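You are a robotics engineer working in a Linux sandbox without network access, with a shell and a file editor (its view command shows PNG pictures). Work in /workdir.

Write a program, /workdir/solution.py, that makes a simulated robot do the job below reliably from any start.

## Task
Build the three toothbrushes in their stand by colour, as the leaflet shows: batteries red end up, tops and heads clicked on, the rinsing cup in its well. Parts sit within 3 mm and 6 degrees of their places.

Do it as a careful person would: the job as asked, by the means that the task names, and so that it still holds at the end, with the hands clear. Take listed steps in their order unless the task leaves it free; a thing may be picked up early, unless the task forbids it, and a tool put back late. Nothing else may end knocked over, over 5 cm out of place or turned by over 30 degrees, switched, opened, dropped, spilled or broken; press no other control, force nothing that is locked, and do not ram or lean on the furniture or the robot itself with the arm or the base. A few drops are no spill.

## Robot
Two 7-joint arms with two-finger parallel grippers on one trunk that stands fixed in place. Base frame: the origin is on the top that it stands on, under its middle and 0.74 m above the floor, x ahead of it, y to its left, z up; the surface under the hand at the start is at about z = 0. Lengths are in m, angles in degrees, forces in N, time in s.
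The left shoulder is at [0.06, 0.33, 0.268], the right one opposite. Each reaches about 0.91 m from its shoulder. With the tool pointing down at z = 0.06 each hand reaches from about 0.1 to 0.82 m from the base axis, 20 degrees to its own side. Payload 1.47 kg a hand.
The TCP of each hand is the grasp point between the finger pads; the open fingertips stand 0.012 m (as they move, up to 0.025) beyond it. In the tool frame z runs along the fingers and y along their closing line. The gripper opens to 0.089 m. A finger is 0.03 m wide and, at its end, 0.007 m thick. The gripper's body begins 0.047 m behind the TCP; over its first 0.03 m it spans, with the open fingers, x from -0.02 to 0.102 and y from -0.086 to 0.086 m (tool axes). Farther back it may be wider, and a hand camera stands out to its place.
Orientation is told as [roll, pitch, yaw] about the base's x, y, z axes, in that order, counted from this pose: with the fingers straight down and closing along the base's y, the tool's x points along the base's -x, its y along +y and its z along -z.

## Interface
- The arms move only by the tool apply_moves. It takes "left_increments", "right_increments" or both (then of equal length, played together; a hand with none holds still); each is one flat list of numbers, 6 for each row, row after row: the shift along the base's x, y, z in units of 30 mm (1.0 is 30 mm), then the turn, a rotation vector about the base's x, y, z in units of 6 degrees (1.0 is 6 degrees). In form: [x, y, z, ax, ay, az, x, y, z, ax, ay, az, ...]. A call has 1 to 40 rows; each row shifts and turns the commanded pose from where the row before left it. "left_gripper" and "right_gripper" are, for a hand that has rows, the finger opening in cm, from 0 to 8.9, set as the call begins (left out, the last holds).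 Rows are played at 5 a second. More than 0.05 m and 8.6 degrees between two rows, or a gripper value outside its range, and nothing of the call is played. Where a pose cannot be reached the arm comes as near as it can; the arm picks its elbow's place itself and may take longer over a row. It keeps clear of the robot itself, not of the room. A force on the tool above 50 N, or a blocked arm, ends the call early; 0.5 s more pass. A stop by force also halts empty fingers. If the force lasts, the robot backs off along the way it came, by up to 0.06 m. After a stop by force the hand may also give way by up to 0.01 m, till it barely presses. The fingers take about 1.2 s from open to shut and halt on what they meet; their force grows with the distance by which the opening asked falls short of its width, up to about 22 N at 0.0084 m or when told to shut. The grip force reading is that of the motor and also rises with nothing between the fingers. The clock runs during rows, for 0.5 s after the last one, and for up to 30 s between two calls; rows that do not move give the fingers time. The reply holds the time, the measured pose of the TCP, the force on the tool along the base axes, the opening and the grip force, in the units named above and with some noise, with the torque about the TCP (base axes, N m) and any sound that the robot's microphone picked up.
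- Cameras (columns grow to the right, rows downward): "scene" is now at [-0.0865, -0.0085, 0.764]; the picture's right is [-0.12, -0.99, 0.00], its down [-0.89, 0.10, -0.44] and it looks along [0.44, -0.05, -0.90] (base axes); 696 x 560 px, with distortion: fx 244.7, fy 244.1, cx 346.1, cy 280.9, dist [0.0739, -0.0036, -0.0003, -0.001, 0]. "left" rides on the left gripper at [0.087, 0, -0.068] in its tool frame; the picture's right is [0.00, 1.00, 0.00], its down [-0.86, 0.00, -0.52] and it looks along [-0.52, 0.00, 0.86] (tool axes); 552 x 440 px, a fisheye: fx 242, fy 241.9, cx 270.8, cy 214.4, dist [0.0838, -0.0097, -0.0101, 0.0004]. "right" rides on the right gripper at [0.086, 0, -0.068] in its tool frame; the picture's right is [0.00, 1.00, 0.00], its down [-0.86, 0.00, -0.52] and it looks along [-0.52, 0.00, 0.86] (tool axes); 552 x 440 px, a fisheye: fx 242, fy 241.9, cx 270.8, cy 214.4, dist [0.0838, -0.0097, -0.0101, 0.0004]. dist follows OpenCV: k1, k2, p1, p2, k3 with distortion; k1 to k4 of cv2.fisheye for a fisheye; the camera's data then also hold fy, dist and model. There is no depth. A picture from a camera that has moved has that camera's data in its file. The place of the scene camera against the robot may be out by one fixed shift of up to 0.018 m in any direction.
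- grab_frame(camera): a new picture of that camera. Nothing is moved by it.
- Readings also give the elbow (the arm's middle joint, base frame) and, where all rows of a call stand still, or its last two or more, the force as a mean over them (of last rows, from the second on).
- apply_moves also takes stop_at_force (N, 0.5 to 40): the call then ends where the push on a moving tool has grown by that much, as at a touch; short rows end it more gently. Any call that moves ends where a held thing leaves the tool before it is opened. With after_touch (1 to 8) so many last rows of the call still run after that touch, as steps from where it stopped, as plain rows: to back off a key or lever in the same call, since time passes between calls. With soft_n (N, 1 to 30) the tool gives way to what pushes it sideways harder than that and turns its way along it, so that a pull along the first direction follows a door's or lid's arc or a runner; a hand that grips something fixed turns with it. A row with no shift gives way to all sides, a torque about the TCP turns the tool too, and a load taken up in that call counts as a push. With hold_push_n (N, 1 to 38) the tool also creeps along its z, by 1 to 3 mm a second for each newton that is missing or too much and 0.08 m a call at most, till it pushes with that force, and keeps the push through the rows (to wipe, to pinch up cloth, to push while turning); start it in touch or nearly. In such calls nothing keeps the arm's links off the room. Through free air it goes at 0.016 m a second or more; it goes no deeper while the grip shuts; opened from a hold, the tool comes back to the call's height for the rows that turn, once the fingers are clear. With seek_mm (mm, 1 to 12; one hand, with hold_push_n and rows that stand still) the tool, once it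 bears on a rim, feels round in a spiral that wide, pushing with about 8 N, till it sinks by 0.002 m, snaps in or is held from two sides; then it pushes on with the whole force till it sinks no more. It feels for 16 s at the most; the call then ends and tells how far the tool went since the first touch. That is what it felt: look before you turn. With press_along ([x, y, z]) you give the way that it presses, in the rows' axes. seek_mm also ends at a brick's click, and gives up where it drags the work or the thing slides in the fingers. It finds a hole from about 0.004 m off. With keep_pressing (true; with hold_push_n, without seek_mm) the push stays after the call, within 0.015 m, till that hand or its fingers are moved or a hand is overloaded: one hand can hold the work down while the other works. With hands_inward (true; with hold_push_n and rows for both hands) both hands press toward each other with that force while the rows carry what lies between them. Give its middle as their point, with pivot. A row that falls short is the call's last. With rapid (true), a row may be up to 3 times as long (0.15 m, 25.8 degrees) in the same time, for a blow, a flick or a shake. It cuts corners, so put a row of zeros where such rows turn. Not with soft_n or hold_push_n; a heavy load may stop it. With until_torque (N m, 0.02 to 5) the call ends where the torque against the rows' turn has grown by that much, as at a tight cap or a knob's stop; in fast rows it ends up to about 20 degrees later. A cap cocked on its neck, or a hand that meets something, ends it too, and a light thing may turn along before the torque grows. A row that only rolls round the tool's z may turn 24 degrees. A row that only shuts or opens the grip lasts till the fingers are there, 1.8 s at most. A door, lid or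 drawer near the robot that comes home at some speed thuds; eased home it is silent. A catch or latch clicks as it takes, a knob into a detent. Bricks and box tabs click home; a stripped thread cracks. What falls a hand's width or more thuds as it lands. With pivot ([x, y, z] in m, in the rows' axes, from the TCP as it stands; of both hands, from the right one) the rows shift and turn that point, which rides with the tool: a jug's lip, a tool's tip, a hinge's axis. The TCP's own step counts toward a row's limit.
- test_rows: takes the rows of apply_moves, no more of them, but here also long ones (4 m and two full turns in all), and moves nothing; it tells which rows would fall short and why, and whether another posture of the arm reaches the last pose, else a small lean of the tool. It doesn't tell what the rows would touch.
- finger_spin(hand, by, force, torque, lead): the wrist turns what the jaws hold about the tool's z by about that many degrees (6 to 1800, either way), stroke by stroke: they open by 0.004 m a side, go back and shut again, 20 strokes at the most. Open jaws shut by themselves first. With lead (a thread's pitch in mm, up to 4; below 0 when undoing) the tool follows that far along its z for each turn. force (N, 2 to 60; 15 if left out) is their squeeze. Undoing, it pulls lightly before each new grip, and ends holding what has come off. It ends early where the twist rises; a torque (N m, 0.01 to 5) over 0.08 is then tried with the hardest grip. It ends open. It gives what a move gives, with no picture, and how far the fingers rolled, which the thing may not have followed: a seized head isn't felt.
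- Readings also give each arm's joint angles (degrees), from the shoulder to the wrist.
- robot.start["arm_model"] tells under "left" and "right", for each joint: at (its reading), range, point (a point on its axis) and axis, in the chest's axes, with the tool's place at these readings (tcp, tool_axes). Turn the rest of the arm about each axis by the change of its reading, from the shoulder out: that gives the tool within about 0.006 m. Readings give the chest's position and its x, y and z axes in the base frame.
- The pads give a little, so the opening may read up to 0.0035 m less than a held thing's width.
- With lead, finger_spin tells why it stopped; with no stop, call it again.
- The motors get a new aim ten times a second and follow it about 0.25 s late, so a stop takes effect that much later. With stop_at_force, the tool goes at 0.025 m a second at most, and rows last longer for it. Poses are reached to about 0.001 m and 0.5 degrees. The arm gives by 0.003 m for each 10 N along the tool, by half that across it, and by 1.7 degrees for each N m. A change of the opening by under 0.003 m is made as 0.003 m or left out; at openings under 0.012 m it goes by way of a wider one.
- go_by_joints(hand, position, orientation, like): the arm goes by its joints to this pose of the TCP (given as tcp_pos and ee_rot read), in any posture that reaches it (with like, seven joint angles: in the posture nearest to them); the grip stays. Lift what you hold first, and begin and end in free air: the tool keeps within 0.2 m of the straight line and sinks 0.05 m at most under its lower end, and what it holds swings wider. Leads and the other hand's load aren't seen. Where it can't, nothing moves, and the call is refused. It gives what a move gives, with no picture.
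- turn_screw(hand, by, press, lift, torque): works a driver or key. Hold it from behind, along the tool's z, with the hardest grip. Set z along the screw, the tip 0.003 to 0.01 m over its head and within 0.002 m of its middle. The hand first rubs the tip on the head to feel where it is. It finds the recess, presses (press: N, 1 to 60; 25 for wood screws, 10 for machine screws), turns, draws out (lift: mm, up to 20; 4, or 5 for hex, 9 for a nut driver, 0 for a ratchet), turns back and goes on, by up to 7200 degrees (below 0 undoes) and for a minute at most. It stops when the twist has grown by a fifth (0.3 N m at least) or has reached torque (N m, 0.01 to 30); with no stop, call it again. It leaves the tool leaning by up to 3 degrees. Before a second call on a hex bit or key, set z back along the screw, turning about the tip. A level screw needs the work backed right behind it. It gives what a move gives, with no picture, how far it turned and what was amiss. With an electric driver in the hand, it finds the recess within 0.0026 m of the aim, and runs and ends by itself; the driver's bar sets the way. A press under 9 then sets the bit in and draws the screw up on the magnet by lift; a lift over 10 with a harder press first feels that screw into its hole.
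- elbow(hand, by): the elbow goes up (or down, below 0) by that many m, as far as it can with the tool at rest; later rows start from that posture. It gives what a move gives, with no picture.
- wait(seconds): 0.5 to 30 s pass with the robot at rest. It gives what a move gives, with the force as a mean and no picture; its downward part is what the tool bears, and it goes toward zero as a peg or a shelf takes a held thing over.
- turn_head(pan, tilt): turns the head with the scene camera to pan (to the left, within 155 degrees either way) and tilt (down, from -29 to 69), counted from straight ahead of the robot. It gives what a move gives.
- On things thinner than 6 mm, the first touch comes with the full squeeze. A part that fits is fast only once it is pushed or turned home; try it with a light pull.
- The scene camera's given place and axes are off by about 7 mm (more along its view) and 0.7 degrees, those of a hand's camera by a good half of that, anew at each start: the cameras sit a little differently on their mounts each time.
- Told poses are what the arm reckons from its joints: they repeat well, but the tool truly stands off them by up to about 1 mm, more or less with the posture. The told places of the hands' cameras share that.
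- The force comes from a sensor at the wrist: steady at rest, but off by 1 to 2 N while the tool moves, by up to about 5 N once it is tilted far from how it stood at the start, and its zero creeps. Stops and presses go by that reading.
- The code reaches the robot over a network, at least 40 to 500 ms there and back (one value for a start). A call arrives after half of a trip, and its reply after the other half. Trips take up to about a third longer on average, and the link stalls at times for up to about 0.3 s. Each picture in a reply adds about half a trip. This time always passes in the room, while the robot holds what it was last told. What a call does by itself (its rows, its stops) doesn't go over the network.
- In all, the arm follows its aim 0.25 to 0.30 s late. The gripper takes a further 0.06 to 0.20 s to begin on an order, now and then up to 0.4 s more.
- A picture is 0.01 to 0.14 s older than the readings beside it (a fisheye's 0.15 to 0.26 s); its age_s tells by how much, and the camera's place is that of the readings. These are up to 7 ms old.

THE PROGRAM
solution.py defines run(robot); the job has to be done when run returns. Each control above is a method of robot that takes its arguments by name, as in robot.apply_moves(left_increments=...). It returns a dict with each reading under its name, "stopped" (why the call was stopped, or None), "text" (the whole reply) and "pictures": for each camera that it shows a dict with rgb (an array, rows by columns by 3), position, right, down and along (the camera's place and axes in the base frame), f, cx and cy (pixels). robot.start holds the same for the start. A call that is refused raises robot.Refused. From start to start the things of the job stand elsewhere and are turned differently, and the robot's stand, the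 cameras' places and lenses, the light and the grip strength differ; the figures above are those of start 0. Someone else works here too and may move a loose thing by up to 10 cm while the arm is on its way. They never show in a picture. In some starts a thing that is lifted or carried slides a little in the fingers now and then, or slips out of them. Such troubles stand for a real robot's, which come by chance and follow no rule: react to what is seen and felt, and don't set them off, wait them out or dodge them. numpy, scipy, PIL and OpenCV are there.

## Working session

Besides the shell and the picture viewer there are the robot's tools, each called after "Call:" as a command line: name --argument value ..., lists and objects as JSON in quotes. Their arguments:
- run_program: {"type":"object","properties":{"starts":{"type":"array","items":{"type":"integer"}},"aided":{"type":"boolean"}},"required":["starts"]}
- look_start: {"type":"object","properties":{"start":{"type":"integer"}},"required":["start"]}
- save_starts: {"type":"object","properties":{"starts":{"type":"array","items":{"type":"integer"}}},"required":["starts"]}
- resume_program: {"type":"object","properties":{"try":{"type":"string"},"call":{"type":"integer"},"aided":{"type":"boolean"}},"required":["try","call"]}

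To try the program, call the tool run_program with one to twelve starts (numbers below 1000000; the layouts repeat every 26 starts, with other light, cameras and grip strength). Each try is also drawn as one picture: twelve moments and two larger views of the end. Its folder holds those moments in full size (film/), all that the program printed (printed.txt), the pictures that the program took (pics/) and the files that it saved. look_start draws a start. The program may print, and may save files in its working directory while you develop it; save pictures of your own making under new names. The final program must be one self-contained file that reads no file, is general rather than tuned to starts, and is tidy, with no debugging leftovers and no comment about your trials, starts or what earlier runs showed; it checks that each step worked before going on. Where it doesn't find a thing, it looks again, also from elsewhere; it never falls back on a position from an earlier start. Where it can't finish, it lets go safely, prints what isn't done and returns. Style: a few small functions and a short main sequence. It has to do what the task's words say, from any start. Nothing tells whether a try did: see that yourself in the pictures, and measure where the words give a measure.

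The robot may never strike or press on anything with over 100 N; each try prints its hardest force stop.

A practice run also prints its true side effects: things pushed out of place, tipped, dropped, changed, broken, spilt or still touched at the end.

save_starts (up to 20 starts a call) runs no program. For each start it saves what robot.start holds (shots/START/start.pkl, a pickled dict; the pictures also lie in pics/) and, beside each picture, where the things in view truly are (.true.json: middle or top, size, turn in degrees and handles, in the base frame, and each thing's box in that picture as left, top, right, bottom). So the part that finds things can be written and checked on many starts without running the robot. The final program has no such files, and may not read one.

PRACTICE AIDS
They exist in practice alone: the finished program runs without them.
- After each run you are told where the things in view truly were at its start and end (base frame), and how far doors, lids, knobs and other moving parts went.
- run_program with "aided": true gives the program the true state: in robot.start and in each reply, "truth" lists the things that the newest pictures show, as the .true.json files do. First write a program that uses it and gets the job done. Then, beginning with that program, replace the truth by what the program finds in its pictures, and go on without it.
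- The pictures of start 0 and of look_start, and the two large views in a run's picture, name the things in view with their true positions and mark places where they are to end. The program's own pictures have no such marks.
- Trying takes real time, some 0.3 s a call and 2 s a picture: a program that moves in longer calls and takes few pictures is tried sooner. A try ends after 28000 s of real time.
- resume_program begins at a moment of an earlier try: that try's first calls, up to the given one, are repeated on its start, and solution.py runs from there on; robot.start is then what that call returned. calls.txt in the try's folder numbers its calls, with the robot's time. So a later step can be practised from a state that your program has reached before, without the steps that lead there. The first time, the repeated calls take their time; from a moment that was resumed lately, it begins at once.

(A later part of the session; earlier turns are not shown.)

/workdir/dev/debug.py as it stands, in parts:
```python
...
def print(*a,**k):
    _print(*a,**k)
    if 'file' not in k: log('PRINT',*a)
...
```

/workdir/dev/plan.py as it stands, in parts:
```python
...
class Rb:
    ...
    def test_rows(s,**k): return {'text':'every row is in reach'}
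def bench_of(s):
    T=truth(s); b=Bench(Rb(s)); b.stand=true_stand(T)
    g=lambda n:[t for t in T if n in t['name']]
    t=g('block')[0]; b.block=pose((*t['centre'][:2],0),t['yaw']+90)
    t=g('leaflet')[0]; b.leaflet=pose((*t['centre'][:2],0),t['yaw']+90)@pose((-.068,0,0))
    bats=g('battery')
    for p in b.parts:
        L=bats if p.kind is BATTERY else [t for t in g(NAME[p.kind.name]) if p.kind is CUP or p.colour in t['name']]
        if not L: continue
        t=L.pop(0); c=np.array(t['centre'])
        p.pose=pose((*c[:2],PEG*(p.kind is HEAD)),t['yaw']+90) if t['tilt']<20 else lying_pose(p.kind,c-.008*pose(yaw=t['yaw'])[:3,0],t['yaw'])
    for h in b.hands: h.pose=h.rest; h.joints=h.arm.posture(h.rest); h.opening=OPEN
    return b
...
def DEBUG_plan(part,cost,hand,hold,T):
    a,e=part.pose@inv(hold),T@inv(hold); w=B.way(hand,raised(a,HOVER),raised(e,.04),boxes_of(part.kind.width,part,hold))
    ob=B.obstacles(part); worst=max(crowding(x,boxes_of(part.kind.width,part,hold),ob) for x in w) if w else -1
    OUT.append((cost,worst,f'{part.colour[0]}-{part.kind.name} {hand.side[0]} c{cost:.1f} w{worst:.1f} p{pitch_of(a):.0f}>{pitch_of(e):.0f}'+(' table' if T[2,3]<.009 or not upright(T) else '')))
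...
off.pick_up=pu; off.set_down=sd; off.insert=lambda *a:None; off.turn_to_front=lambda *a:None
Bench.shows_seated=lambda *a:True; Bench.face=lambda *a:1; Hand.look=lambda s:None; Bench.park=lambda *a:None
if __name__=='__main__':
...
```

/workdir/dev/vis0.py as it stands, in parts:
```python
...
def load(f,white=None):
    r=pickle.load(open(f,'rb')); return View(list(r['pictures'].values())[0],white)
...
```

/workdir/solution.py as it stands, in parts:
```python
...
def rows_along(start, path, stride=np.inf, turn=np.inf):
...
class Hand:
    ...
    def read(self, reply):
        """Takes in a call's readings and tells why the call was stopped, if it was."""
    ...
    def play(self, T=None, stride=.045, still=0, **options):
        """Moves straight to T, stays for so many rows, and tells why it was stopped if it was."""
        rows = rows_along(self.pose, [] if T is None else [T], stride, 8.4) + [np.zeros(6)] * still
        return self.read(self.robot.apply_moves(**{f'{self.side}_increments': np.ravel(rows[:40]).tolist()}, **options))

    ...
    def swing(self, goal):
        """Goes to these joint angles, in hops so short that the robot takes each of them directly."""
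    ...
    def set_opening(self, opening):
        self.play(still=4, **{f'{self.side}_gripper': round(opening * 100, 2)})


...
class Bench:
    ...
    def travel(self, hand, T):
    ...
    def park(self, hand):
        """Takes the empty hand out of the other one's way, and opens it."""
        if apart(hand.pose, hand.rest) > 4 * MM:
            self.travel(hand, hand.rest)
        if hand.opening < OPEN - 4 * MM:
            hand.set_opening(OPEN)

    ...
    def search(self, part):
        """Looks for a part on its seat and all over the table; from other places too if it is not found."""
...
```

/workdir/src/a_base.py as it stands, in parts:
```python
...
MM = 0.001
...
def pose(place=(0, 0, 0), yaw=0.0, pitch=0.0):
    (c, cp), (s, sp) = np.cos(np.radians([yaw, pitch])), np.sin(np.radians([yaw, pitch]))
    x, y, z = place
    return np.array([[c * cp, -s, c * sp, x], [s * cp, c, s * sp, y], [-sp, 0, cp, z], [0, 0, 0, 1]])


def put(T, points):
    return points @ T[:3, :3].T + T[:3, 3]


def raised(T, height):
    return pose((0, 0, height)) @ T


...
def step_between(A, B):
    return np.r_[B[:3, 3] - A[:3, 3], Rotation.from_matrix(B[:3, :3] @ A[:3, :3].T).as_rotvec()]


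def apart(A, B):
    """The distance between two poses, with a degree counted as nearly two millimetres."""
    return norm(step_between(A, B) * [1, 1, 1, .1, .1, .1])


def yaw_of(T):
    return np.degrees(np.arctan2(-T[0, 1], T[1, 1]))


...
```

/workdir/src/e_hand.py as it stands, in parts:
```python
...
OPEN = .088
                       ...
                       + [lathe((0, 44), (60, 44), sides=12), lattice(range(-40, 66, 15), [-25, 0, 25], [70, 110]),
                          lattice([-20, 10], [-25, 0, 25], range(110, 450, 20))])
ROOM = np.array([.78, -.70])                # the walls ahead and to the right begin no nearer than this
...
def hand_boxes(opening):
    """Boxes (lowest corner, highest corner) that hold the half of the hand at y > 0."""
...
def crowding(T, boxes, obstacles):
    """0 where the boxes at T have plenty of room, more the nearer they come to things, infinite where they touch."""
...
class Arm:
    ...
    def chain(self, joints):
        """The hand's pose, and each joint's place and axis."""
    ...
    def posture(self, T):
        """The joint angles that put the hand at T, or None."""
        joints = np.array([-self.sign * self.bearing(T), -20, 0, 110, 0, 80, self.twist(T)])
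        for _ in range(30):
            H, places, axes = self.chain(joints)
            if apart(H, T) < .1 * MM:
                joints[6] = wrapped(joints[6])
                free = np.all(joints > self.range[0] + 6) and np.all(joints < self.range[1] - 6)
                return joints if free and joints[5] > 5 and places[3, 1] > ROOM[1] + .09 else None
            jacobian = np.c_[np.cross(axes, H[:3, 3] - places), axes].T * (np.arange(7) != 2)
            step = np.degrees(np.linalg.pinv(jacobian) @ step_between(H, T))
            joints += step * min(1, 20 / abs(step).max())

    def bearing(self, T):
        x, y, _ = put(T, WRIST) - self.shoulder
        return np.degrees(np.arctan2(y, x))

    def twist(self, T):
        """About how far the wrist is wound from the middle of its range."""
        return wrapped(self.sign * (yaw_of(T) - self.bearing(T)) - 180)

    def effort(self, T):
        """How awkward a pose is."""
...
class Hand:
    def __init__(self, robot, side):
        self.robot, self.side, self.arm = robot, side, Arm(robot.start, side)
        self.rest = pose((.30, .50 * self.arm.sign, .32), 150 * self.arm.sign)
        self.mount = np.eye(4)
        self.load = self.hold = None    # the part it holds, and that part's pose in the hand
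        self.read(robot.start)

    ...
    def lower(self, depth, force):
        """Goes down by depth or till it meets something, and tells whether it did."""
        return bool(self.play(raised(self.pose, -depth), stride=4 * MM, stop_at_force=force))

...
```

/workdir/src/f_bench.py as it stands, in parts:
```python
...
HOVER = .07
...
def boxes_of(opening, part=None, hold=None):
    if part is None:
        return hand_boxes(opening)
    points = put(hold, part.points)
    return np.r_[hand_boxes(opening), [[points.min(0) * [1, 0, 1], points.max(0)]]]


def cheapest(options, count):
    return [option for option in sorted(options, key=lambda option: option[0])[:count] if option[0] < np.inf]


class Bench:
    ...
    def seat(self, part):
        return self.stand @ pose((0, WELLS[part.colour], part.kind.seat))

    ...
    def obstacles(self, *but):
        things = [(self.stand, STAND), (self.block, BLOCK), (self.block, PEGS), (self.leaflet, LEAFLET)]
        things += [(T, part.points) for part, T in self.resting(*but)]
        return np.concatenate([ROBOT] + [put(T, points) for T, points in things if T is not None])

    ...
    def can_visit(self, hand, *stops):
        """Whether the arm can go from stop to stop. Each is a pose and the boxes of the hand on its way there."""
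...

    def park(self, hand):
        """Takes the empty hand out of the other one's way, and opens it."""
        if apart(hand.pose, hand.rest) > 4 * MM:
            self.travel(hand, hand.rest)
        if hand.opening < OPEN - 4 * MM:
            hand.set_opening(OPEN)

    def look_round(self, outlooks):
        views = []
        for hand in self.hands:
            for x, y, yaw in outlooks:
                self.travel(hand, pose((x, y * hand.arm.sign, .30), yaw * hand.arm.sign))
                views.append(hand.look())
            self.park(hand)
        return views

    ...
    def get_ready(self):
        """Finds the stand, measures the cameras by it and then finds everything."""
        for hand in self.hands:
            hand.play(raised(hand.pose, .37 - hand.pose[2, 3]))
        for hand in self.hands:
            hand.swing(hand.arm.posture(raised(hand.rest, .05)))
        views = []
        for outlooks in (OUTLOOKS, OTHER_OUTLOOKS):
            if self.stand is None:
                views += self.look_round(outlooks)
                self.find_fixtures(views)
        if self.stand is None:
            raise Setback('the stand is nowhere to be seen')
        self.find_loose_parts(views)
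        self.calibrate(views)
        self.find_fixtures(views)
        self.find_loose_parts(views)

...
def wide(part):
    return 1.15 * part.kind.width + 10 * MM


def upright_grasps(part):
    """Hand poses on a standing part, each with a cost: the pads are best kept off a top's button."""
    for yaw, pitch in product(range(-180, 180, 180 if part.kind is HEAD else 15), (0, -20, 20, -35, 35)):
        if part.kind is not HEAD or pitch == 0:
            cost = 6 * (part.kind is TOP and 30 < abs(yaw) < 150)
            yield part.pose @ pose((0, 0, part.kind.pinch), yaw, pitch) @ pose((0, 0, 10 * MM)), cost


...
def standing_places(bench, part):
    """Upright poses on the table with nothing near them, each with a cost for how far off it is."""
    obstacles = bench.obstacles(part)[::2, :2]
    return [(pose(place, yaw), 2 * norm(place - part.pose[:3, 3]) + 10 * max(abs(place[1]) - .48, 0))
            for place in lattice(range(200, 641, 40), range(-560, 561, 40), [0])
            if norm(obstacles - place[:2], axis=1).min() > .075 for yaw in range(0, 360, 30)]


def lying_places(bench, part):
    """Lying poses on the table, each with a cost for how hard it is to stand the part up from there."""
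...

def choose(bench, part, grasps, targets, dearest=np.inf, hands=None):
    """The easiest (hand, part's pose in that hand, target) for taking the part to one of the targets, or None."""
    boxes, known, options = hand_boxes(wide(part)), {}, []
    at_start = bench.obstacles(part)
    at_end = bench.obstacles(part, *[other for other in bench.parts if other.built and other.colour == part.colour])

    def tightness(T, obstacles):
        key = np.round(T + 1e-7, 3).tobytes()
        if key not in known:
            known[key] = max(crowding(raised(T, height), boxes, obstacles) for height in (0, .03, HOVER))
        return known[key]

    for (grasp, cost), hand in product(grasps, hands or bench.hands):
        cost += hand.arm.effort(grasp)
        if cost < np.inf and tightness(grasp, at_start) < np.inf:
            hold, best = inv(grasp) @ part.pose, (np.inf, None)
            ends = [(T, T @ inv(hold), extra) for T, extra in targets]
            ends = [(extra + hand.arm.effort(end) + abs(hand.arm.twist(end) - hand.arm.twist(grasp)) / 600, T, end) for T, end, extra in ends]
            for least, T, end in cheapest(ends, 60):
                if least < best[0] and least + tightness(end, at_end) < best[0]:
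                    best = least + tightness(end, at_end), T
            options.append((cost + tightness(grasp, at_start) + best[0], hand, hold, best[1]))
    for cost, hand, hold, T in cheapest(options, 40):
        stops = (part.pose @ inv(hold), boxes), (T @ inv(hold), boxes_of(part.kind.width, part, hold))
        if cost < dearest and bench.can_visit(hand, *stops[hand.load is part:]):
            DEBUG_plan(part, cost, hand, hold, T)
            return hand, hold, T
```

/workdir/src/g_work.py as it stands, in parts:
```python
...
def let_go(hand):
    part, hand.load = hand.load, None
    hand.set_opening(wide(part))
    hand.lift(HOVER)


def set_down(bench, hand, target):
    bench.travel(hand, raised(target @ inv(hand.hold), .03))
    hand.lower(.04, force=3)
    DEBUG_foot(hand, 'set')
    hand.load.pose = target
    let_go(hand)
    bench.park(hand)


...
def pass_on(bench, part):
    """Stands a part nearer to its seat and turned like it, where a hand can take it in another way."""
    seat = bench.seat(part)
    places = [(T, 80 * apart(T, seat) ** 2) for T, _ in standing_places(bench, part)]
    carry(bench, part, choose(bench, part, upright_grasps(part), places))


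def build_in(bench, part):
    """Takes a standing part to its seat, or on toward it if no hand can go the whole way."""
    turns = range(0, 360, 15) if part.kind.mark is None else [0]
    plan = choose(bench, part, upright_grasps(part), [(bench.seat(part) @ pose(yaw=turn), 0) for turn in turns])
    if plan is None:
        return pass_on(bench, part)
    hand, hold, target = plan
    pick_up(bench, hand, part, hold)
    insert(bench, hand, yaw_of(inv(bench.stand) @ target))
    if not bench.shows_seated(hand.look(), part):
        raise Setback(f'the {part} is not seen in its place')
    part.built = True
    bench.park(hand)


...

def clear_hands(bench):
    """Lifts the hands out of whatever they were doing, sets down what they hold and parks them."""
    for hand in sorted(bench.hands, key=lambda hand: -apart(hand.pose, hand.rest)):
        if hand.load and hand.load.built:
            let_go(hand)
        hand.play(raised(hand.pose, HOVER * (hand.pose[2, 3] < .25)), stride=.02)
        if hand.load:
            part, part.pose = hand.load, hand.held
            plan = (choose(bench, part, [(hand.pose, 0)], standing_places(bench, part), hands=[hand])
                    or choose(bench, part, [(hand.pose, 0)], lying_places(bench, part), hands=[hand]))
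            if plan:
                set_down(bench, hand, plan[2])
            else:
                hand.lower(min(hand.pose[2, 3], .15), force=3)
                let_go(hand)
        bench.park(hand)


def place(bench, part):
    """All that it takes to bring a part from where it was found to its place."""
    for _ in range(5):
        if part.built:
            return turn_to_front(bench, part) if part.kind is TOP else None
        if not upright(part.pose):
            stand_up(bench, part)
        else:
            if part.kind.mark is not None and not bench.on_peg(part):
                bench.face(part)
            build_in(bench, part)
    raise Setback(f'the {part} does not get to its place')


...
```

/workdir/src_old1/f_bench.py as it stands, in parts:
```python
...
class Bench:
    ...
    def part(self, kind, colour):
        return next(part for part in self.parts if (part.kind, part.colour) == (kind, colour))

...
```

Call:
run_program --starts '[4]' --aided true

```text
start 4: the program ran to its end; ended at 20 s after 36 calls; force stops 0; side effects: none; picture: runs/021_start4/film.png
truly, at the start (base frame, m): toothbrush stand middle [0.198, -0.062, 0.015], turned 14.0 degrees; rinsing cup middle [0.129, -0.43, 0.041], turned -29.0 degrees; blue brush grip middle [0.223, 0.061, 0.037], turned -29.0 degrees; battery middle [0.532, -0.085, 0.025], turned 5.0 degrees; pink brush grip middle [0.384, 0.004, 0.037], turned -16.0 degrees; battery middle [0.419, -0.346, 0.025], turned -155.0 degrees; green brush grip middle [0.479, 0.204, 0.037], turned 177.0 degrees; battery middle [0.327, -0.202, 0.025], turned -99.0 degrees; blue motor top middle [0.402, 0.274, 0.014], turned 41.0 degrees; blue brush head middle [0.535, -0.282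, 0.054], turned -101.0 degrees; pink motor top middle [0.351, 0.079, 0.014], turned -52.0 degrees; pink brush head middle [0.525, -0.331, 0.054], turned -101.0 degrees; green motor top middle [0.3, 0.132, 0.014], turned 106.0 degrees; green brush head middle [0.544, -0.232, 0.054], turned -101.0 degrees; parts block middle [0.509, -0.277, 0.016], turned -101.0 degrees; leaflet middle [0.663, 0.066, 0.133], turned -89.0 degrees
truly, at the end (base frame, m): toothbrush stand middle [0.198, -0.062, 0.015], turned 14.0 degrees; rinsing cup middle [0.129, -0.43, 0.041], turned -29.0 degrees; blue brush grip middle [0.223, 0.061, 0.037], turned -29.0 degrees; battery middle [0.532, -0.085, 0.025], turned 5.0 degrees; pink brush grip middle [0.384, 0.004, 0.037], turned -16.0 degrees; battery middle [0.419, -0.346, 0.025], turned -155.0 degrees; green brush grip middle [0.479, 0.204, 0.037], turned 177.0 degrees; battery middle [0.327, -0.202, 0.025], turned -99.0 degrees; blue motor top middle [0.402, 0.274, 0.014], turned 41.0 degrees; blue brush head middle [0.535, -0.282, 0.054], turned -101.0 degrees; pink motor top middle [0.351, 0.079, 0.014], turned -52.0 degrees; pink brush head middle [0.525, -0.331, 0.054], turned -101.0 degrees; green motor top middle [0.3, 0.132, 0.014], turned 106.0 degrees; green brush head middle [0.544, -0.232, 0.054], turned -101.0 degrees; leaflet middle [0.663, 0.066, 0.133], turned -89.0 degrees; parts block middle [0.509, -0.277, 0.016], turned -101.0 degrees
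mast 0.05 0.08 [0.01 0.05 0.08] the arm would meet the robot's body
mast 0.05 0.18 [-0.02  0.05  0.18] the arm would meet the robot's body
mast 0.05 0.28 [-0.05  0.05  0.28] the arm would meet the robot's body
mast 0 0.08 [0.07 0.   0.08] the arm would meet the robot's body
mast 0 0.18 [0.04 0.   0.18] the arm would meet the robot's body
mast 0 0.28 [0.02 0.   0.28] the arm would meet the robot's body
mast -0.05 0.08 [ 0.01 -0.05  0.08] the arm would meet the robot's body
mast -0.05 0.18 [-0.01 -0.05  0.18] the arm would meet the robot's body
mast -0.05 0.28 [-0.04 -0.05  0.28] the arm would meet the robot's body
mast -0.1 0.08 [-0.04 -0.1   0.08] the arm would meet the robot's body
mast -0.1 0.18 [ 0.13 -0.1   0.18] the arm would meet the other arm
mast -0.1 0.28 [ 0.11 -0.1   0.28] the arm would meet the other arm
other 0.12 0.07 [ 0.12 -0.17  0.07] the arm would meet the other arm
other 0.12 0.18 [ 0.12 -0.1   0.18] the arm would meet the other arm
other 0.12 0.28 [ 0.12 -0.12  0.28] the arm would meet the other arm
other 0.16 0.07 [ 0.16 -0.19  0.07] the arm would meet the other arm
other 0.16 0.18 [ 0.16 -0.12  0.18] the arm would meet the other arm
other 0.16 0.28 [ 0.16 -0.18  0.28] the arm would meet the other arm
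other 0.2 0.07 [ 0.2  -0.23  0.07] the arm would meet the other arm
other 0.2 0.18 [ 0.2  -0.21  0.18] the arm would meet the other arm
other 0.2 0.28 [ 0.2  -0.22  0.28] the arm would meet the other arm
other 0.25 0.07 [ 0.25 -0.38  0.07] the arm is stretched
other 0.25 0.18 [ 0.25 -0.36  0.18] the arm is stretched
other 0.25 0.28 [ 0.25 -0.32  0.28] the arm is stretched
other 0.3 0.07 [ 0.3  -0.36  0.07] the arm is stretched
other 0.3 0.18 [ 0.3  -0.34  0.18] the arm is stretched
other 0.3 0.28 [ 0.3  -0.3   0.28] the arm is stretched
```

```bash
cd /workdir && cat runs/021_start4/printed.txt
```

```text
mast 0.05 0.08 [0.01 0.05 0.08] the arm would meet the robot's body
mast 0.05 0.18 [-0.02  0.05  0.18] the arm would meet the robot's body
mast 0.05 0.28 [-0.05  0.05  0.28] the arm would meet the robot's body
mast 0 0.08 [0.07 0.   0.08] the arm would meet the robot's body
mast 0 0.18 [0.04 0.   0.18] the arm would meet the robot's body
mast 0 0.28 [0.02 0.   0.28] the arm would meet the robot's body
mast -0.05 0.08 [ 0.01 -0.05  0.08] the arm would meet the robot's body
mast -0.05 0.18 [-0.01 -0.05  0.18] the arm would meet the robot's body
mast -0.05 0.28 [-0.04 -0.05  0.28] the arm would meet the robot's body
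mast -0.1 0.08 [-0.04 -0.1   0.08] the arm would meet the robot's body
mast -0.1 0.18 [ 0.13 -0.1   0.18] the arm would meet the other arm
mast -0.1 0.28 [ 0.11 -0.1   0.28] the arm would meet the other arm
other 0.12 0.07 [ 0.12 -0.17  0.07] the arm would meet the other arm
other 0.12 0.18 [ 0.12 -0.1   0.18] the arm would meet the other arm
other 0.12 0.28 [ 0.12 -0.12  0.28] the arm would meet the other arm
other 0.16 0.07 [ 0.16 -0.19  0.07] the arm would meet the other arm
other 0.16 0.18 [ 0.16 -0.12  0.18] the arm would meet the other arm
other 0.16 0.28 [ 0.16 -0.18  0.28] the arm would meet the other arm
other 0.2 0.07 [ 0.2  -0.23  0.07] the arm would meet the other arm
other 0.2 0.18 [ 0.2  -0.21  0.18] the arm would meet the other arm
other 0.2 0.28 [ 0.2  -0.22  0.28] the arm would meet the other arm
other 0.25 0.07 [ 0.25 -0.38  0.07] the arm is stretched
other 0.25 0.18 [ 0.25 -0.36  0.18] the arm is stretched
other 0.25 0.28 [ 0.25 -0.32  0.28] the arm is stretched
other 0.3 0.07 [ 0.3  -0.36  0.07] the arm is stretched
other 0.3 0.18 [ 0.3  -0.34  0.18] the arm is stretched
other 0.3 0.28 [ 0.3  -0.3   0.28] the arm is stretched
```

```bash
cd /workdir; sed -i 's/range(110, 450, 20))\])/range(110, 280, 20))])/' src/e_hand.py; sed -i "s/    t=g('block')\[0\];/    t=(g('block') or [dict(centre=[.5,-.4],yaw=-90)])[0];/" dev/plan.py; export OMP_NUM_THREADS=1 OPENBLAS_NUM_THREADS=1; (python3 dev/plan.py 4 5 13 8 > /tmp/pa.txt 2>&1 & python3 dev/plan.py 17 19 23 24 25 > /tmp/pb.txt 2>&1; wait); cat /tmp/pa.txt /tmp/pb.txt
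```

```text
4 16 13s g-top l c7.3 w0.0 p-35>59 table | b-head r c6.5 w0.0 p-0>-0
5 16 13s b-top l c4.5 w0.0 p-20>-20 | p-top l c8.9 w0.0 p-35>59 table | b-head r c6.5 w0.0 p-0>-0
13 FAIL the yellow cup does not get to its place
13 20 89s p-top l c5.0 w0.0 p-35>59 table | b-head r c6.4 w0.0 p-0>-0 | y-cup r c2.7 w0.0 p-20>-20 table | y-cup r c2.1 w0.0 p-20>-20 table | y-cup r c2.1 w0.0 p-20>-20 table | y-cup r c2.1 w0.0 p-20>-20 table | y-cup r c2.1 w0.0 p-20>-20 table
8 16 13s b-head r c7.0 w0.0 p-0>-0 | p-head r c5.1 w0.0 p-0>-0 | y-cup r c19.1 w0.0 p-0>-0
17 16 15s b-head r c6.9 w0.0 p-0>-0
19 17 14s b-head r c7.5 w0.0 p-0>-0 | g-head l c5.0 w0.0 p-0>-0 | y-cup r c17.8 w0.0 p-20>-20
23 17 14s b-top l c9.9 w0.0 p35>35 | b-head r c10.2 w0.0 p-0>-0 | p-head r c5.7 w0.0 p-0>-0
24 17 11s b-top l c6.0 w0.0 p50>-44 table | b-head r c6.8 w0.0 p-0>-0
25 17 14s p-top r c8.4 w0.0 p-35>59 table | b-head l c7.0 w0.0 p-0>-0 | y-cup r c6.9 w0.0 p-0>-0
```

```bash
cd /workdir; cat > dev/p3.py <<'E'
from plan import *
def gaps(T,boxes,ob,lim=.008):
    local=put(inv(T),ob); local[:,1]=abs(local[:,1])
    d=np.sqrt((np.maximum(np.maximum(boxes[:,0]-local[:,None],local[:,None]-boxes[:,1]),0)**2).sum(2))
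    return [(j,round(d[:,j].min()*1e3),np.round(ob[d[:,j].argmin()]*1e3).astype(int).tolist()) for j in range(len(boxes)) if d[:,j].min()<lim]
for s in (13,8,19):
    b=bench_of(s); p=b.parts[12]
    for q in b.parts[:12]: q.built=True; q.pose=b.seat(q)
    ob=b.obstacles(p); seat=b.seat(p); print(s,seat[:3,3],yaw_of(seat)); R=[]
    for yaw in range(0,360,15):
      for pitch in (0,-20,20,-35,35):
        T=seat@pose((0,0,p.kind.pinch),yaw,pitch)@pose((0,0,.01)); bx=hand_boxes(wide(p))
        c=max(crowding(raised(T,z),bx,ob) for z in (0,.03,.07))
        if c<np.inf: R.append((c,yaw,pitch,[f'{h.arm.effort(T):.1f} {h.arm.posture(T) is not None} tw {h.arm.twist(T):.0f}' for h in b.hands],[gaps(raised(T,z),bx,ob) for z in(0,.07)]))
    for r in sorted(R)[:14]: print('  %.1f'%r[0],*r[1:])
E
python3 dev/p3.py
```

```text
13 [ 0.15 -0.04  0.01] -74.0
  0.7 135 -20 ['10.0 True tw -35', '3.2 False tw -163'] [[], []]
  0.8 315 20 ['10.3 True tw 145', '2.0 False tw 17'] [[], []]
  1.3 240 0 ['1.0 True tw 63', '0.0 True tw 87'] [[], []]
  1.4 60 0 ['1.0 True tw -117', '0.0 True tw -93'] [[], []]
  1.8 300 0 ['1.0 True tw 123', '0.0 True tw 27'] [[(12, 7, [201, -15, 200])], []]
  1.9 90 0 ['1.0 True tw -87', '0.0 True tw -123'] [[(9, 4, [202, -23, 200])], []]
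  1.9 120 -20 ['8.4 True tw -47', '1.5 False tw -142'] [[(14, 4, [10, -25, 270])], []]
  2.1 120 0 ['1.0 True tw -57', '0.6 True tw -153'] [[(9, 4, [201, -15, 200])], []]
  2.5 150 -20 ['10.4 True tw -22', 'inf False tw 176'] [[(0, 6, [200, -35, 76]), (1, 7, [203, -36, 86])], []]
  2.5 75 0 ['1.0 True tw -102', '0.0 True tw -108'] [[(9, 2, [202, -23, 200])], []]
  2.5 135 0 ['1.0 True tw -42', '1.6 True tw -168'] [[(8, 3, [206, -30, 201])], []]
  2.6 330 20 ['11.3 True tw 158', '2.3 False tw -4'] [[(0, 6, [200, -35, 76]), (1, 7, [203, -36, 86])], []]
  3.6 330 35 ['23.8 True tw 160', '12.3 False tw -5'] [[(0, 7, [200, -35, 76]), (14, 4, [60, -280, 270])], [(14, 5, [60, -280, 330])]]
  3.6 150 -35 ['22.7 True tw -20', 'inf False tw 175'] [[(0, 7, [200, -35, 76]), (14, 4, [60, -280, 270])], [(14, 5, [60, -280, 330])]]
8 [0.15 0.19 0.01] -130.0
  1.3 240 0 ['4.7 False tw -13', '18.1 True tw 150'] [[], []]
  1.4 60 0 ['6.2 False tw 167', '17.7 True tw -30'] [[], []]
  1.9 90 0 ['6.0 False tw -163', '17.7 True tw -60'] [[(9, 4, [202, 150, 200])], []]
  3.1 75 0 ['inf False tw -178', '17.7 True tw -45'] [[(9, 2, [202, 150, 200])], []]
19 [0.21 0.17 0.01] -136.0
  1.3 240 0 ['1.4 False tw -29', '10.0 True tw 150'] [[], []]
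  1.4 60 0 ['1.9 False tw 151', '9.5 True tw -30'] [[], []]
  1.8 300 0 ['1.4 False tw 31', '9.5 True tw 90'] [[(12, 7, [257, 136, 200])], []]
  1.9 90 0 ['inf False tw -179', '9.5 True tw -60'] [[(9, 4, [251, 131, 200])], []]
  2.0 120 0 ['1.8 False tw -149', '9.5 True tw -90'] [[(9, 4, [257, 136, 200])], []]
  2.2 210 35 ['4.3 False tw -101', 'inf False tw 180'] [[(0, 7, [251, 138, 76])], []]
  2.2 30 -35 ['4.3 False tw 79', '19.3 True tw -0'] [[(0, 7, [251, 138, 76])], []]
  2.5 75 0 ['2.9 False tw 166', '9.5 True tw -45'] [[(9, 2, [251, 131, 200])], []]
  2.6 150 -20 ['3.5 False tw -95', '14.3 True tw -111'] [[(0, 6, [239, 127, 76]), (1, 7, [239, 124, 86])], []]
  2.7 30 -20 ['3.7 False tw 97', '16.1 True tw -0'] [[(0, 6, [251, 138, 76])], []]
  2.8 330 20 ['3.5 False tw 85', '14.3 True tw 69'] [[(0, 6, [239, 127, 76]), (1, 7, [239, 124, 86])], []]
  2.8 135 0 ['1.4 False tw -134', '9.5 True tw -105'] [[(8, 3, [247, 125, 201])], []]
  2.9 210 20 ['3.7 False tw -83', 'inf False tw 180'] [[(0, 6, [251, 138, 76])], []]
  4.0 315 0 ['1.4 False tw 46', '9.5 True tw 75'] [[(7, 5, [243, 122, 128]), (8, 3, [247, 125, 201])], [(7, 7, [247, 125, 201])]]
```

```bash
cd /workdir; cat > dev/p4.py <<'E'
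from plan import *
b=bench_of(19); a=b.hands[0].arm
for r in (.16,.19,.22,.25,.3,.4,.5,.6,.68):
  for z in (.03,.085,.18):
    T=pose((.06+r*.7071,.33-r*.7071,z),100)
    joints = np.array([-a.sign * a.bearing(T), -20, 0, 110, 0, 80, a.twist(T)])
    for i in range(30):
        H, places, axes = a.chain(joints)
        if apart(H, T) < .1 * MM: break
        jacobian = np.c_[np.cross(axes, H[:3, 3] - places), axes].T * (np.arange(7) != 2)
        step = np.degrees(np.linalg.pinv(jacobian) @ step_between(H, T))
        joints += step * min(1, 20 / abs(step).max())
    print(r,z,i,joints.round(),places[3])
E
python3 dev/p4.py
```

```text
0.16 0.03 6 [ 45. -49.   0. 191.  -0.  38. -35.] [-0.07  0.46  0.5 ]
0.16 0.085 6 [ 45. -70.   0. 187.  -0.  63. -35.] [-0.12  0.51  0.42]
0.16 0.18 5 [ 45. -74.   0. 172.  -0.  81. -35.] [-0.13  0.52  0.4 ]
0.19 0.03 6 [ 45. -33.  -0. 185.  -0.  28. -35.] [-0.02  0.41  0.54]
0.19 0.085 5 [ 45. -53.  -0. 182.  -0.  51. -35.] [-0.08  0.47  0.49]
0.19 0.18 5 [ 45. -63.   0. 169.  -0.  74. -35.] [-0.11  0.5   0.45]
0.22 0.03 6 [ 45. -23.   0. 179.  -0.  24. -35.] [0.01 0.38 0.56]
0.22 0.085 6 [ 45. -40.   0. 176.  -0.  44. -35.] [-0.05  0.44  0.53]
0.22 0.18 4 [ 45. -53.   0. 165.  -0.  67. -35.] [-0.08  0.47  0.49]
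0.25 0.03 6 [ 45. -15.   0. 173.  -0.  22. -35.] [0.04 0.35 0.56]
0.25 0.085 5 [ 45. -31.  -0. 171.  -0.  39. -35.] [-0.01  0.4   0.55]
0.25 0.18 4 [ 45. -44.  -0. 161.  -0.  63. -35.] [-0.06  0.45  0.52]
0.3 0.03 5 [ 45.  -6.   0. 164.  -0.  22. -35.] [0.08 0.31 0.56]
0.3 0.085 5 [ 45. -18.   0. 162.  -0.  36. -35.] [0.03 0.36 0.56]
0.3 0.18 4 [ 45. -31.   0. 154.  -0.  57. -35.] [-0.02  0.41  0.55]
0.4 0.03 5 [ 45.  10.  -0. 144.  -0.  27. -35.] [0.13 0.26 0.55]
0.4 0.085 4 [ 45.   1.   0. 142.  -0.  37. -35.] [0.1  0.29 0.56]
0.4 0.18 4 [ 45. -10.  -0. 136.  -0.  54. -35.] [0.06 0.33 0.57]
0.5 0.03 5 [ 45.  24.  -0. 122.  -0.  35. -35.] [0.18 0.21 0.52]
0.5 0.085 4 [ 45.  17.   0. 121.  -0.  42. -35.] [0.16 0.23 0.53]
0.5 0.18 4 [ 45.   8.   0. 115.  -0.  57. -35.] [0.13 0.26 0.55]
0.6 0.03 5 [ 45.  39.  -0.  95.  -0.  45. -35.] [0.22 0.17 0.46]
0.6 0.085 5 [ 45.  34.   0.  94.  -0.  52. -35.] [0.21 0.18 0.48]
0.6 0.18 4 [ 45.  27.  -0.  88.  -0.  65. -35.] [0.19 0.2  0.5 ]
0.68 0.03 6 [ 45.  56.   0.  66.   0.  58. -35.] [0.25 0.14 0.39]
0.68 0.085 6 [ 45.  51.  -0.  64.   0.  64. -35.] [0.25 0.14 0.41]
0.68 0.18 6 [ 45.  48.   0.  55.   0.  77. -35.] [0.24 0.15 0.43]
```

```bash
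cd /workdir && cat > dev/x_m.py <<'E'

import re
def run(robot):
    b=Bench(robot)
    for h in b.hands: h.play(raised(h.pose,.37-h.pose[2,3]))
    for h in b.hands: h.swing(h.arm.posture(h.rest))
    for h,o in (b.hands[::-1],b.hands):
        s=o.arm.sign
        b.travel(h,pose((.3,.1*s,.25),110*s)); h.set_opening(.058)
        def probe(path):
            t=robot.test_rows(**{h.side+'_increments':np.ravel(rows_along(h.pose,path)).tolist()})['text']
            m=re.search(r'\(row (\d+): ([^;]*)',t)
            return 'free' if not m else '%.2f'%norm(path[int(m[1])-1][:2,3]-[.06,.33*s])+('' if 'other' in m[2] else m[2][-9:])
        for be,r,z in [(35,.294,.32),(25,.47,.34),(25,.40,.40),(10,.47,.40),(10,.35,.45)]+[(60,.5,.34),(90,.5,.34)]*(s>0):
            b.travel(o,pose((.06+r*np.cos(np.radians(be)),s*(.33+r*np.sin(np.radians(be))),z),s*(180+be)))
            print(h.side,be,r,z,np.round(o.joints[:2]),[[probe([pose((.06+d*np.cos(a),s*(.33-d*np.sin(a)),zz),110*s) for d in np.arange(.32,.09,-.01)]) for zz in (.085,.14,.2,.26)] for a in np.radians([35,56,75])])
        b.park(o); b.park(h)
E
(cat src/*.py | grep -v DEBUG_; cat dev/x_m.py) > solution.py
```

```text
(no output)
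```

Call:
run_program --starts '[8]' --aided true

```text
start 8: the program ran to its end; ended at 139 s after 175 calls; force stops 0; side effects: none; picture: runs/022_start8/film.png
truly, at the start (base frame, m): toothbrush stand middle [0.226, 0.132, 0.015], turned 140.0 degrees; rinsing cup middle [0.336, -0.335, 0.041], turned -132.0 degrees; blue brush grip middle [0.336, 0.304, 0.037], turned -108.0 degrees; battery middle [0.125, -0.179, 0.025], turned 115.0 degrees; pink brush grip middle [0.497, 0.326, 0.037], turned 91.0 degrees; battery middle [0.521, -0.064, 0.025], turned -38.0 degrees; green brush grip middle [0.232, 0.499, 0.037], turned -99.0 degrees; battery middle [0.406, 0.051, 0.025], turned 66.0 degrees; blue motor top middle [0.48, 0.404, 0.014], turned 138.0 degrees; blue brush head middle [0.408, -0.183, 0.054], turned -99.0 degrees; pink motor top middle [0.446, 0.233, 0.014], turned 105.0 degrees; pink brush head middle [0.4, -0.232, 0.054], turned -99.0 degrees; green motor top middle [0.361, 0.382, 0.014], turned -116.0 degrees; green brush head middle [0.416, -0.133, 0.054], turned -99.0 degrees; leaflet middle [0.66, 0.115, 0.133], turned -90.0 degrees; parts block middle [0.382, -0.179, 0.016], turned -99.0 degrees
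truly, at the end (base frame, m): toothbrush stand middle [0.226, 0.132, 0.015], turned 140.0 degrees; rinsing cup middle [0.336, -0.335, 0.041], turned -132.0 degrees; blue brush grip middle [0.336, 0.304, 0.037], turned -108.0 degrees; battery middle [0.125, -0.179, 0.025], turned 115.0 degrees; pink brush grip middle [0.497, 0.326, 0.037], turned 91.0 degrees; battery middle [0.521, -0.064, 0.025], turned -38.0 degrees; green brush grip middle [0.232, 0.499, 0.037], turned -99.0 degrees; battery middle [0.406, 0.051, 0.025], turned 66.0 degrees; blue motor top middle [0.48, 0.404, 0.014], turned 138.0 degrees; blue brush head middle [0.408, -0.183, 0.054], turned -99.0 degrees; pink motor top middle [0.446, 0.233, 0.014], turned 105.0 degrees; pink brush head middle [0.4, -0.232, 0.054], turned -99.0 degrees; green motor top middle [0.361, 0.382, 0.014], turned -116.0 degrees; green brush head middle [0.416, -0.133, 0.054], turned -99.0 degrees
right 35 0.294 0.32 [-34. -37.] [['0.16', '0.16', '0.17', '0.17'], ['0.17', '0.19', '0.19', '0.17'], ['0.18', '0.18', '0.19', '0.19']]
right 25 0.47 0.34 [-28.  -1.] [['0.15', '0.15', '0.16', '0.17'], ['0.17', '0.18', '0.19', '0.18'], ['0.17', '0.19', '0.19', '0.18']]
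right 25 0.4 0.4 [-24. -14.] [['0.14', '0.15', '0.16', '0.16'], ['0.17', '0.18', '0.18', '0.18'], ['0.17', '0.19', '0.19', '0.18']]
right 10 0.47 0.4 [-17.   0.] [['0.14', '0.14', '0.16', '0.16'], ['0.16', '0.18', '0.18', '0.18'], ['0.17', '0.19', '0.19', '0.18']]
right 10 0.35 0.45 [-10. -20.] [['0.12', '0.13', '0.15', '0.14'], ['0.15', '0.17', '0.16', '0.15'], ['0.17', '0.19', '0.19', '0.18']]
right 60 0.5 0.34 [-53.   4.] [['0.17', '0.18', '0.19', '0.18'], ['0.15', '0.17', '0.17', '0.17'], ['0.13', '0.14', '0.14', '0.15']]
right 90 0.5 0.34 [-84.   4.] [['0.14', '0.16', '0.16', '0.16'], ['0.12', '0.13', '0.13', '0.14'], ['0.12', '0.11', '0.11', '0.11']]
left 35 0.294 0.32 [-35. -36.] [['0.16', '0.16', '0.17', '0.17'], ['0.17', '0.19', '0.19', '0.17'], ['0.18', '0.18', '0.20', '0.19']]
left 25 0.47 0.34 [-26.  -2.] [['0.15', '0.15', '0.16', '0.17'], ['0.17', '0.18', '0.19', '0.18'], ['0.17', '0.19', '0.19', '0.19']]
left 25 0.4 0.4 [-26. -14.] [['0.14', '0.15', '0.16', '0.16'], ['0.17', '0.18', '0.18', '0.18'], ['0.17', '0.19', '0.19', '0.19']]
left 10 0.47 0.4 [-18.   0.] [['0.14', '0.14', '0.16', '0.16'], ['0.16', '0.18', '0.18', '0.18'], ['0.17', '0.19', '0.19', '0.19']]
left 10 0.35 0.45 [-10. -20.] [['0.12', '0.13', '0.15', '0.14'], ['0.15', '0.17', '0.16', '0.15'], ['0.17', '0.19', '0.19', '0.18']]
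```

```bash
cd /workdir && python3 - <<'E'
s=open('dev/x_m.py').read()
s=s.replace("[(35,.294,.32),(25,.47,.34),(25,.40,.40),(10,.47,.40),(10,.35,.45)]+[(60,.5,.34),(90,.5,.34)]*(s>0)","[(0,.22,.6),(-20,.22,.6),(-35,.22,.6),(-50,.22,.6),(-35,.18,.62),(-20,.3,.58)]")
s=s.replace("in (b.hands[::-1],b.hands):","in (b.hands[::-1],):").replace("b.travel(h,pose((.3,.1*s,.25),110*s))","b.travel(h,pose((.3,-.05*s,.25),110*s))").replace("np.round(o.joints[:2])","np.round(o.joints)")
open('dev/x_m.py','w').write(s)
E
(cat src/*.py | grep -v DEBUG_; cat dev/x_m.py) > solution.py
```

```text
(no output)
```

Call:
run_program --starts '[8]' --aided true

```text
start 8: the program ran to its end; ended at 75 s after 91 calls; force stops 0; side effects: none; picture: runs/023_start8/film.png
truly, at the start (base frame, m): toothbrush stand middle [0.226, 0.132, 0.015], turned 140.0 degrees; rinsing cup middle [0.336, -0.335, 0.041], turned -132.0 degrees; blue brush grip middle [0.336, 0.304, 0.037], turned -108.0 degrees; battery middle [0.125, -0.179, 0.025], turned 115.0 degrees; pink brush grip middle [0.497, 0.326, 0.037], turned 91.0 degrees; battery middle [0.521, -0.064, 0.025], turned -38.0 degrees; green brush grip middle [0.232, 0.499, 0.037], turned -99.0 degrees; battery middle [0.406, 0.051, 0.025], turned 66.0 degrees; blue motor top middle [0.48, 0.404, 0.014], turned 138.0 degrees; blue brush head middle [0.408, -0.183, 0.054], turned -99.0 degrees; pink motor top middle [0.446, 0.233, 0.014], turned 105.0 degrees; pink brush head middle [0.4, -0.232, 0.054], turned -99.0 degrees; green motor top middle [0.361, 0.382, 0.014], turned -116.0 degrees; green brush head middle [0.416, -0.133, 0.054], turned -99.0 degrees; leaflet middle [0.66, 0.115, 0.133], turned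 -90.0 degrees; parts block middle [0.382, -0.179, 0.016], turned -99.0 degrees
truly, at the end (base frame, m): toothbrush stand middle [0.226, 0.132, 0.015], turned 140.0 degrees; rinsing cup middle [0.336, -0.335, 0.041], turned -132.0 degrees; blue brush grip middle [0.336, 0.304, 0.037], turned -108.0 degrees; battery middle [0.125, -0.179, 0.025], turned 115.0 degrees; pink brush grip middle [0.497, 0.326, 0.037], turned 91.0 degrees; battery middle [0.521, -0.064, 0.025], turned -38.0 degrees; green brush grip middle [0.232, 0.499, 0.037], turned -99.0 degrees; battery middle [0.406, 0.051, 0.025], turned 66.0 degrees; blue motor top middle [0.48, 0.404, 0.014], turned 138.0 degrees; blue brush head middle [0.408, -0.183, 0.054], turned -99.0 degrees; pink motor top middle [0.446, 0.233, 0.014], turned 105.0 degrees; pink brush head middle [0.4, -0.232, 0.054], turned -99.0 degrees; green motor top middle [0.361, 0.382, 0.014], turned -116.0 degrees; green brush head middle [0.416, -0.133, 0.054], turned -99.0 degrees
right 0 0.22 0.6 [ -0. -22.   0.  70.   0. 132.  -0.] [['0.11', '0.12', '0.14', '0.13'], ['0.14', '0.15', '0.14', '0.14'], ['0.16', '0.18', '0.18', '0.17']]
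right -20 0.22 0.6 [ 19. -22.   1.  70.  -0. 132.  -0.] [['0.11', '0.11', '0.11', '0.10'], ['0.12', '0.13', '0.13', '0.11'], ['0.14', '0.16', '0.16', '0.13']]
right -35 0.22 0.6 [ 34. -22.   0.  70.   0. 132.  -0.] [['0.11', '0.12', '0.12', 'free'], ['0.12', '0.12', '0.12', '0.10'], ['0.12', '0.14', '0.14', '0.11']]
right -50 0.22 0.6 [ 48. -22.   1.  70.   1. 132.  -1.] [['0.11', '0.12', '0.12', 'free'], ['0.12', '0.11', '0.11', 'free'], ['0.12', '0.13', '0.13', 'free']]
right -35 0.18 0.62 [ 36. -23.  -1.  64.  -0. 138.   1.] [['0.11', '0.12', '0.12', 'free'], ['0.12', '0.12', '0.11', 'free'], ['0.12', '0.14', '0.13', '0.11']]
right -20 0.3 0.58 [ 20. -12.   0.  67.   0. 125.   0.] [['0.11', '0.11', '0.11', '0.10'], ['0.12', '0.13', '0.13', '0.12'], ['0.14', '0.16', '0.16', '0.15']]
```

```bash
cd /workdir && python3 - <<'E'
p='src/e_hand.py'; s=open(p).read()
s=s.replace("free = np.all(joints > self.range[0] + 6) and np.all(joints < self.range[1] - 6)","free = np.all(joints > self.range[0] + 3) and np.all(joints < self.range[1] - 3)")
s=s.replace("""        self.mount = np.eye(4)
""","""        self.aloft = pose((.24, .20 * self.arm.sign, .60), 145 * self.arm.sign)     # turns the shoulder's bulge away
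        self.mount = np.eye(4)
""")
open(p,'w').write(s)
p='src/f_bench.py'; s=open(p).read()
old=s[s.index('    def park(self'):s.index('    def look_round')]
new='''    def park(self):
        """Takes the empty hands out of each other's way, the lower one first, and opens them."""
        for hand in sorted(self.hands, key=lambda hand: hand.pose[2, 3]):
            if apart(hand.pose, hand.rest) > 4 * MM:
                self.travel(hand, hand.rest)
            if hand.opening < OPEN - 4 * MM:
                hand.set_opening(OPEN)

    def make_room(self, T):
        """Raises the arm that stands next to T, so that the other one fits by."""
        hand = min(self.hands, key=lambda hand: norm(hand.arm.shoulder - T[:3, 3]))
        self.travel(hand, hand.aloft)

'''
s=s.replace(old,new).replace("self.park(hand)","self.park()")
s=s.replace('''            hand.play(raised(hand.pose, .37 - hand.pose[2, 3]))
        for hand in self.hands:
            hand.swing(hand.arm.posture(raised(hand.rest, .05)))
''','''            hand.play(raised(hand.pose, .37 - hand.pose[2, 3]))
        for hand in self.hands:
            hand.swing(hand.arm.posture(hand.rest))
''')
old=s[s.index('def choose('):]
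new='''def choose(bench, part, grasps, targets, dearest=np.inf, hands=None):
    """The easiest (hand, part's pose in that hand, target) for taking the part to one of the targets, or None."""
    boxes, known, options, tried = hand_boxes(wide(part)), {}, [], set()
    at_start = bench.obstacles(part)
    at_end = bench.obstacles(part, *[other for other in bench.parts if other.built and other.colour == part.colour])

    def key(hand, T):
        return hand, np.round(T + 1e-7, 3).tobytes()

    def tightness(hand, T, obstacles):
        if key(hand, T) not in known:
            known[key(hand, T)] = np.inf if hand.arm.posture(T) is None else max(
                crowding(raised(T, height), boxes, obstacles) for height in (0, .03, HOVER))
        return known[key(hand, T)]

    for (grasp, cost), hand in product(grasps, hands or bench.hands):
        arm = hand.arm
        if arm.effort(grasp) < np.inf and tightness(hand, grasp, at_start) < np.inf:
            hold, best = inv(grasp) @ part.pose, (np.inf, None)
            ends = [(T, T @ inv(hold), extra) for T, extra in targets]
            ends = [(extra + arm.effort(end) + abs(arm.twist(end) - arm.twist(grasp)) / 600, T, end) for T, end, extra in ends]
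            for least, T, end in cheapest(ends, 60):
                if least < best[0] and least + tightness(hand, end, at_end) < best[0]:
                    best = least + tightness(hand, end, at_end), T
            options.append((cost + arm.effort(grasp) + tightness(hand, grasp, at_start) + best[0], hand, hold, best[1]))
    for cost, hand, hold, T in cheapest(options, len(options)):
        stops = (part.pose @ inv(hold), boxes), (T @ inv(hold), boxes_of(part.kind.width, part, hold))
        if cost < dearest and key(hand, T @ inv(hold)) not in tried and bench.can_visit(hand, *stops[hand.load is part:]):
            DEBUG_plan(part, cost, hand, hold, T)
            return hand, hold, T
        tried.add(key(hand, T @ inv(hold)))
'''
s=s.replace(old,new)
open(p,'w').write(s)
p='src/g_work.py'; s=open(p).read()
s=s.replace("""    plan = choose(bench, part, upright_grasps(part), [(bench.seat(part) @ pose(yaw=turn), 0) for turn in turns])
    if plan is None:
        return pass_on(bench, part)
""","""    seats = [(bench.seat(part) @ pose(yaw=turn), 0) for turn in turns]
    plan = choose(bench, part, upright_grasps(part), seats)
    if plan is None:
        bench.make_room(bench.seat(part))
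        plan = choose(bench, part, upright_grasps(part), seats)
    if plan is None:
        return pass_on(bench, part)
""")
s=s.replace("""    seat = bench.seat(part)
    places =""","""    bench.park()
    seat = bench.seat(part)
    places =""")
old=s[s.index('def clear_hands'):s.index('def place(')]
new='''def clear_hands(bench):
    """Lifts the hands out of whatever they were doing, sets down what they hold and parks them."""
    for hand in bench.hands:
        if hand.load and hand.load.built:
            let_go(hand)
        hand.play(raised(hand.pose, HOVER * (hand.pose[2, 3] < .25)), stride=.02)
        if hand.load:
            part, part.pose = hand.load, hand.held
            plan = (choose(bench, part, [(hand.pose, 0)], standing_places(bench, part), hands=[hand])
                    or choose(bench, part, [(hand.pose, 0)], lying_places(bench, part), hands=[hand]))
            if plan:
                set_down(bench, hand, plan[2])
            else:
                hand.lower(min(hand.pose[2, 3], .15), force=3)
                let_go(hand)
    bench.park()


'''
s=s.replace(old,new).replace("bench.park(hand)","bench.park()")
open(p,'w').write(s)
E
grep -n 'park(' src/*.py | head -20; sed -i 's/Bench.park=lambda \*a:None/Bench.park=lambda *a:None; Bench.make_room=lambda *a:print("  room")/' dev/plan.py;  export OMP_NUM_THREADS=1 OPENBLAS_NUM_THREADS=1; (python3 dev/plan.py $(seq 0 12) > /tmp/pa.txt 2>&1 & python3 dev/plan.py $(seq 13 25) > /tmp/pb.txt 2>&1; wait); cat /tmp/pa.txt /tmp/pb.txt
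```

```text
src/f_bench.py:81:    def park(self):
src/f_bench.py:100:            self.park()
src/f_bench.py:114:                self.park()
src/f_bench.py:129:            self.park()
src/g_work.py:42:    bench.park()
src/g_work.py:125:    bench.park()
src/g_work.py:147:    bench.park()
src/g_work.py:164:            bench.park()
src/g_work.py:183:    bench.park()
0 16 28s b-head l c7.5 w0.0 p-0>-0
1 17 26s b-head r c6.3 w0.0 p-0>-0
2 16 33s b-head r c6.4 w0.0 p-0>-0
3 17 29s g-top l c5.3 w0.0 p-35>59 table | b-head r c6.6 w0.0 p-0>-0
4 16 23s g-top l c7.3 w0.0 p-35>59 table | b-head r c6.5 w0.0 p-0>-0
5 16 25s b-top l c4.5 w0.0 p-20>-20 | p-top l c8.9 w0.0 p-35>59 table | b-head r c6.5 w0.0 p-0>-0
6 18 31s b-head r c7.8 w0.0 p-0>-0
7 14 16s b-top l c5.0 w0.0 p-35>59 table | b-head r c6.6 w0.0 p-0>-0
8 16 20s b-head r c7.0 w0.0 p-0>-0 | p-head r c5.1 w0.0 p-0>-0 | y-cup r c19.1 w0.0 p-0>-0
9 18 25s p-top l c6.5 w0.0 p50>-44 table | b-head r c6.6 w0.0 p-0>-0
10 16 18s p-top l c5.2 w0.0 p-35>59 table | b-head r c9.7 w0.0 p-0>-0
11 16 19s p-top l c7.1 w0.0 p-35>59 table | b-head r c7.8 w0.0 p-0>-0
12 16 24s b-head r c6.5 w0.0 p-0>-0
13 16 21s p-top l c5.0 w0.0 p-35>59 table | b-head r c6.4 w0.0 p-0>-0
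14 17 24s b-head r c6.4 w0.0 p-0>-0
15 18 24s b-head r c6.6 w0.0 p-0>-0
16 16 27s b-head r c6.9 w0.0 p-0>-0
17 16 23s b-head r c6.9 w0.0 p-0>-0
18 17 25s b-head r c6.3 w0.0 p-0>-0
19 17 24s b-head r c7.5 w0.0 p-0>-0 | g-head l c5.0 w0.0 p-0>-0 | y-cup r c17.8 w0.0 p-20>-20
20 17 25s p-top l c6.8 w0.0 p50>-44 table | b-head r c6.4 w0.0 p-0>-0
21 15 20s b-head r c7.4 w0.0 p-0>-0
22 17 25s b-head r c6.4 w0.0 p-0>-0
23 17 24s b-top l c9.9 w0.0 p35>35 | b-head r c10.2 w0.0 p-0>-0 | p-head r c5.7 w0.0 p-0>-0
24 17 23s b-top l c6.0 w0.0 p50>-44 table | b-head r c6.8 w0.0 p-0>-0
25 17 25s p-top r c8.4 w0.0 p-35>59 table | b-head l c7.0 w0.0 p-0>-0 | y-cup r c6.9 w0.0 p-0>-0
```

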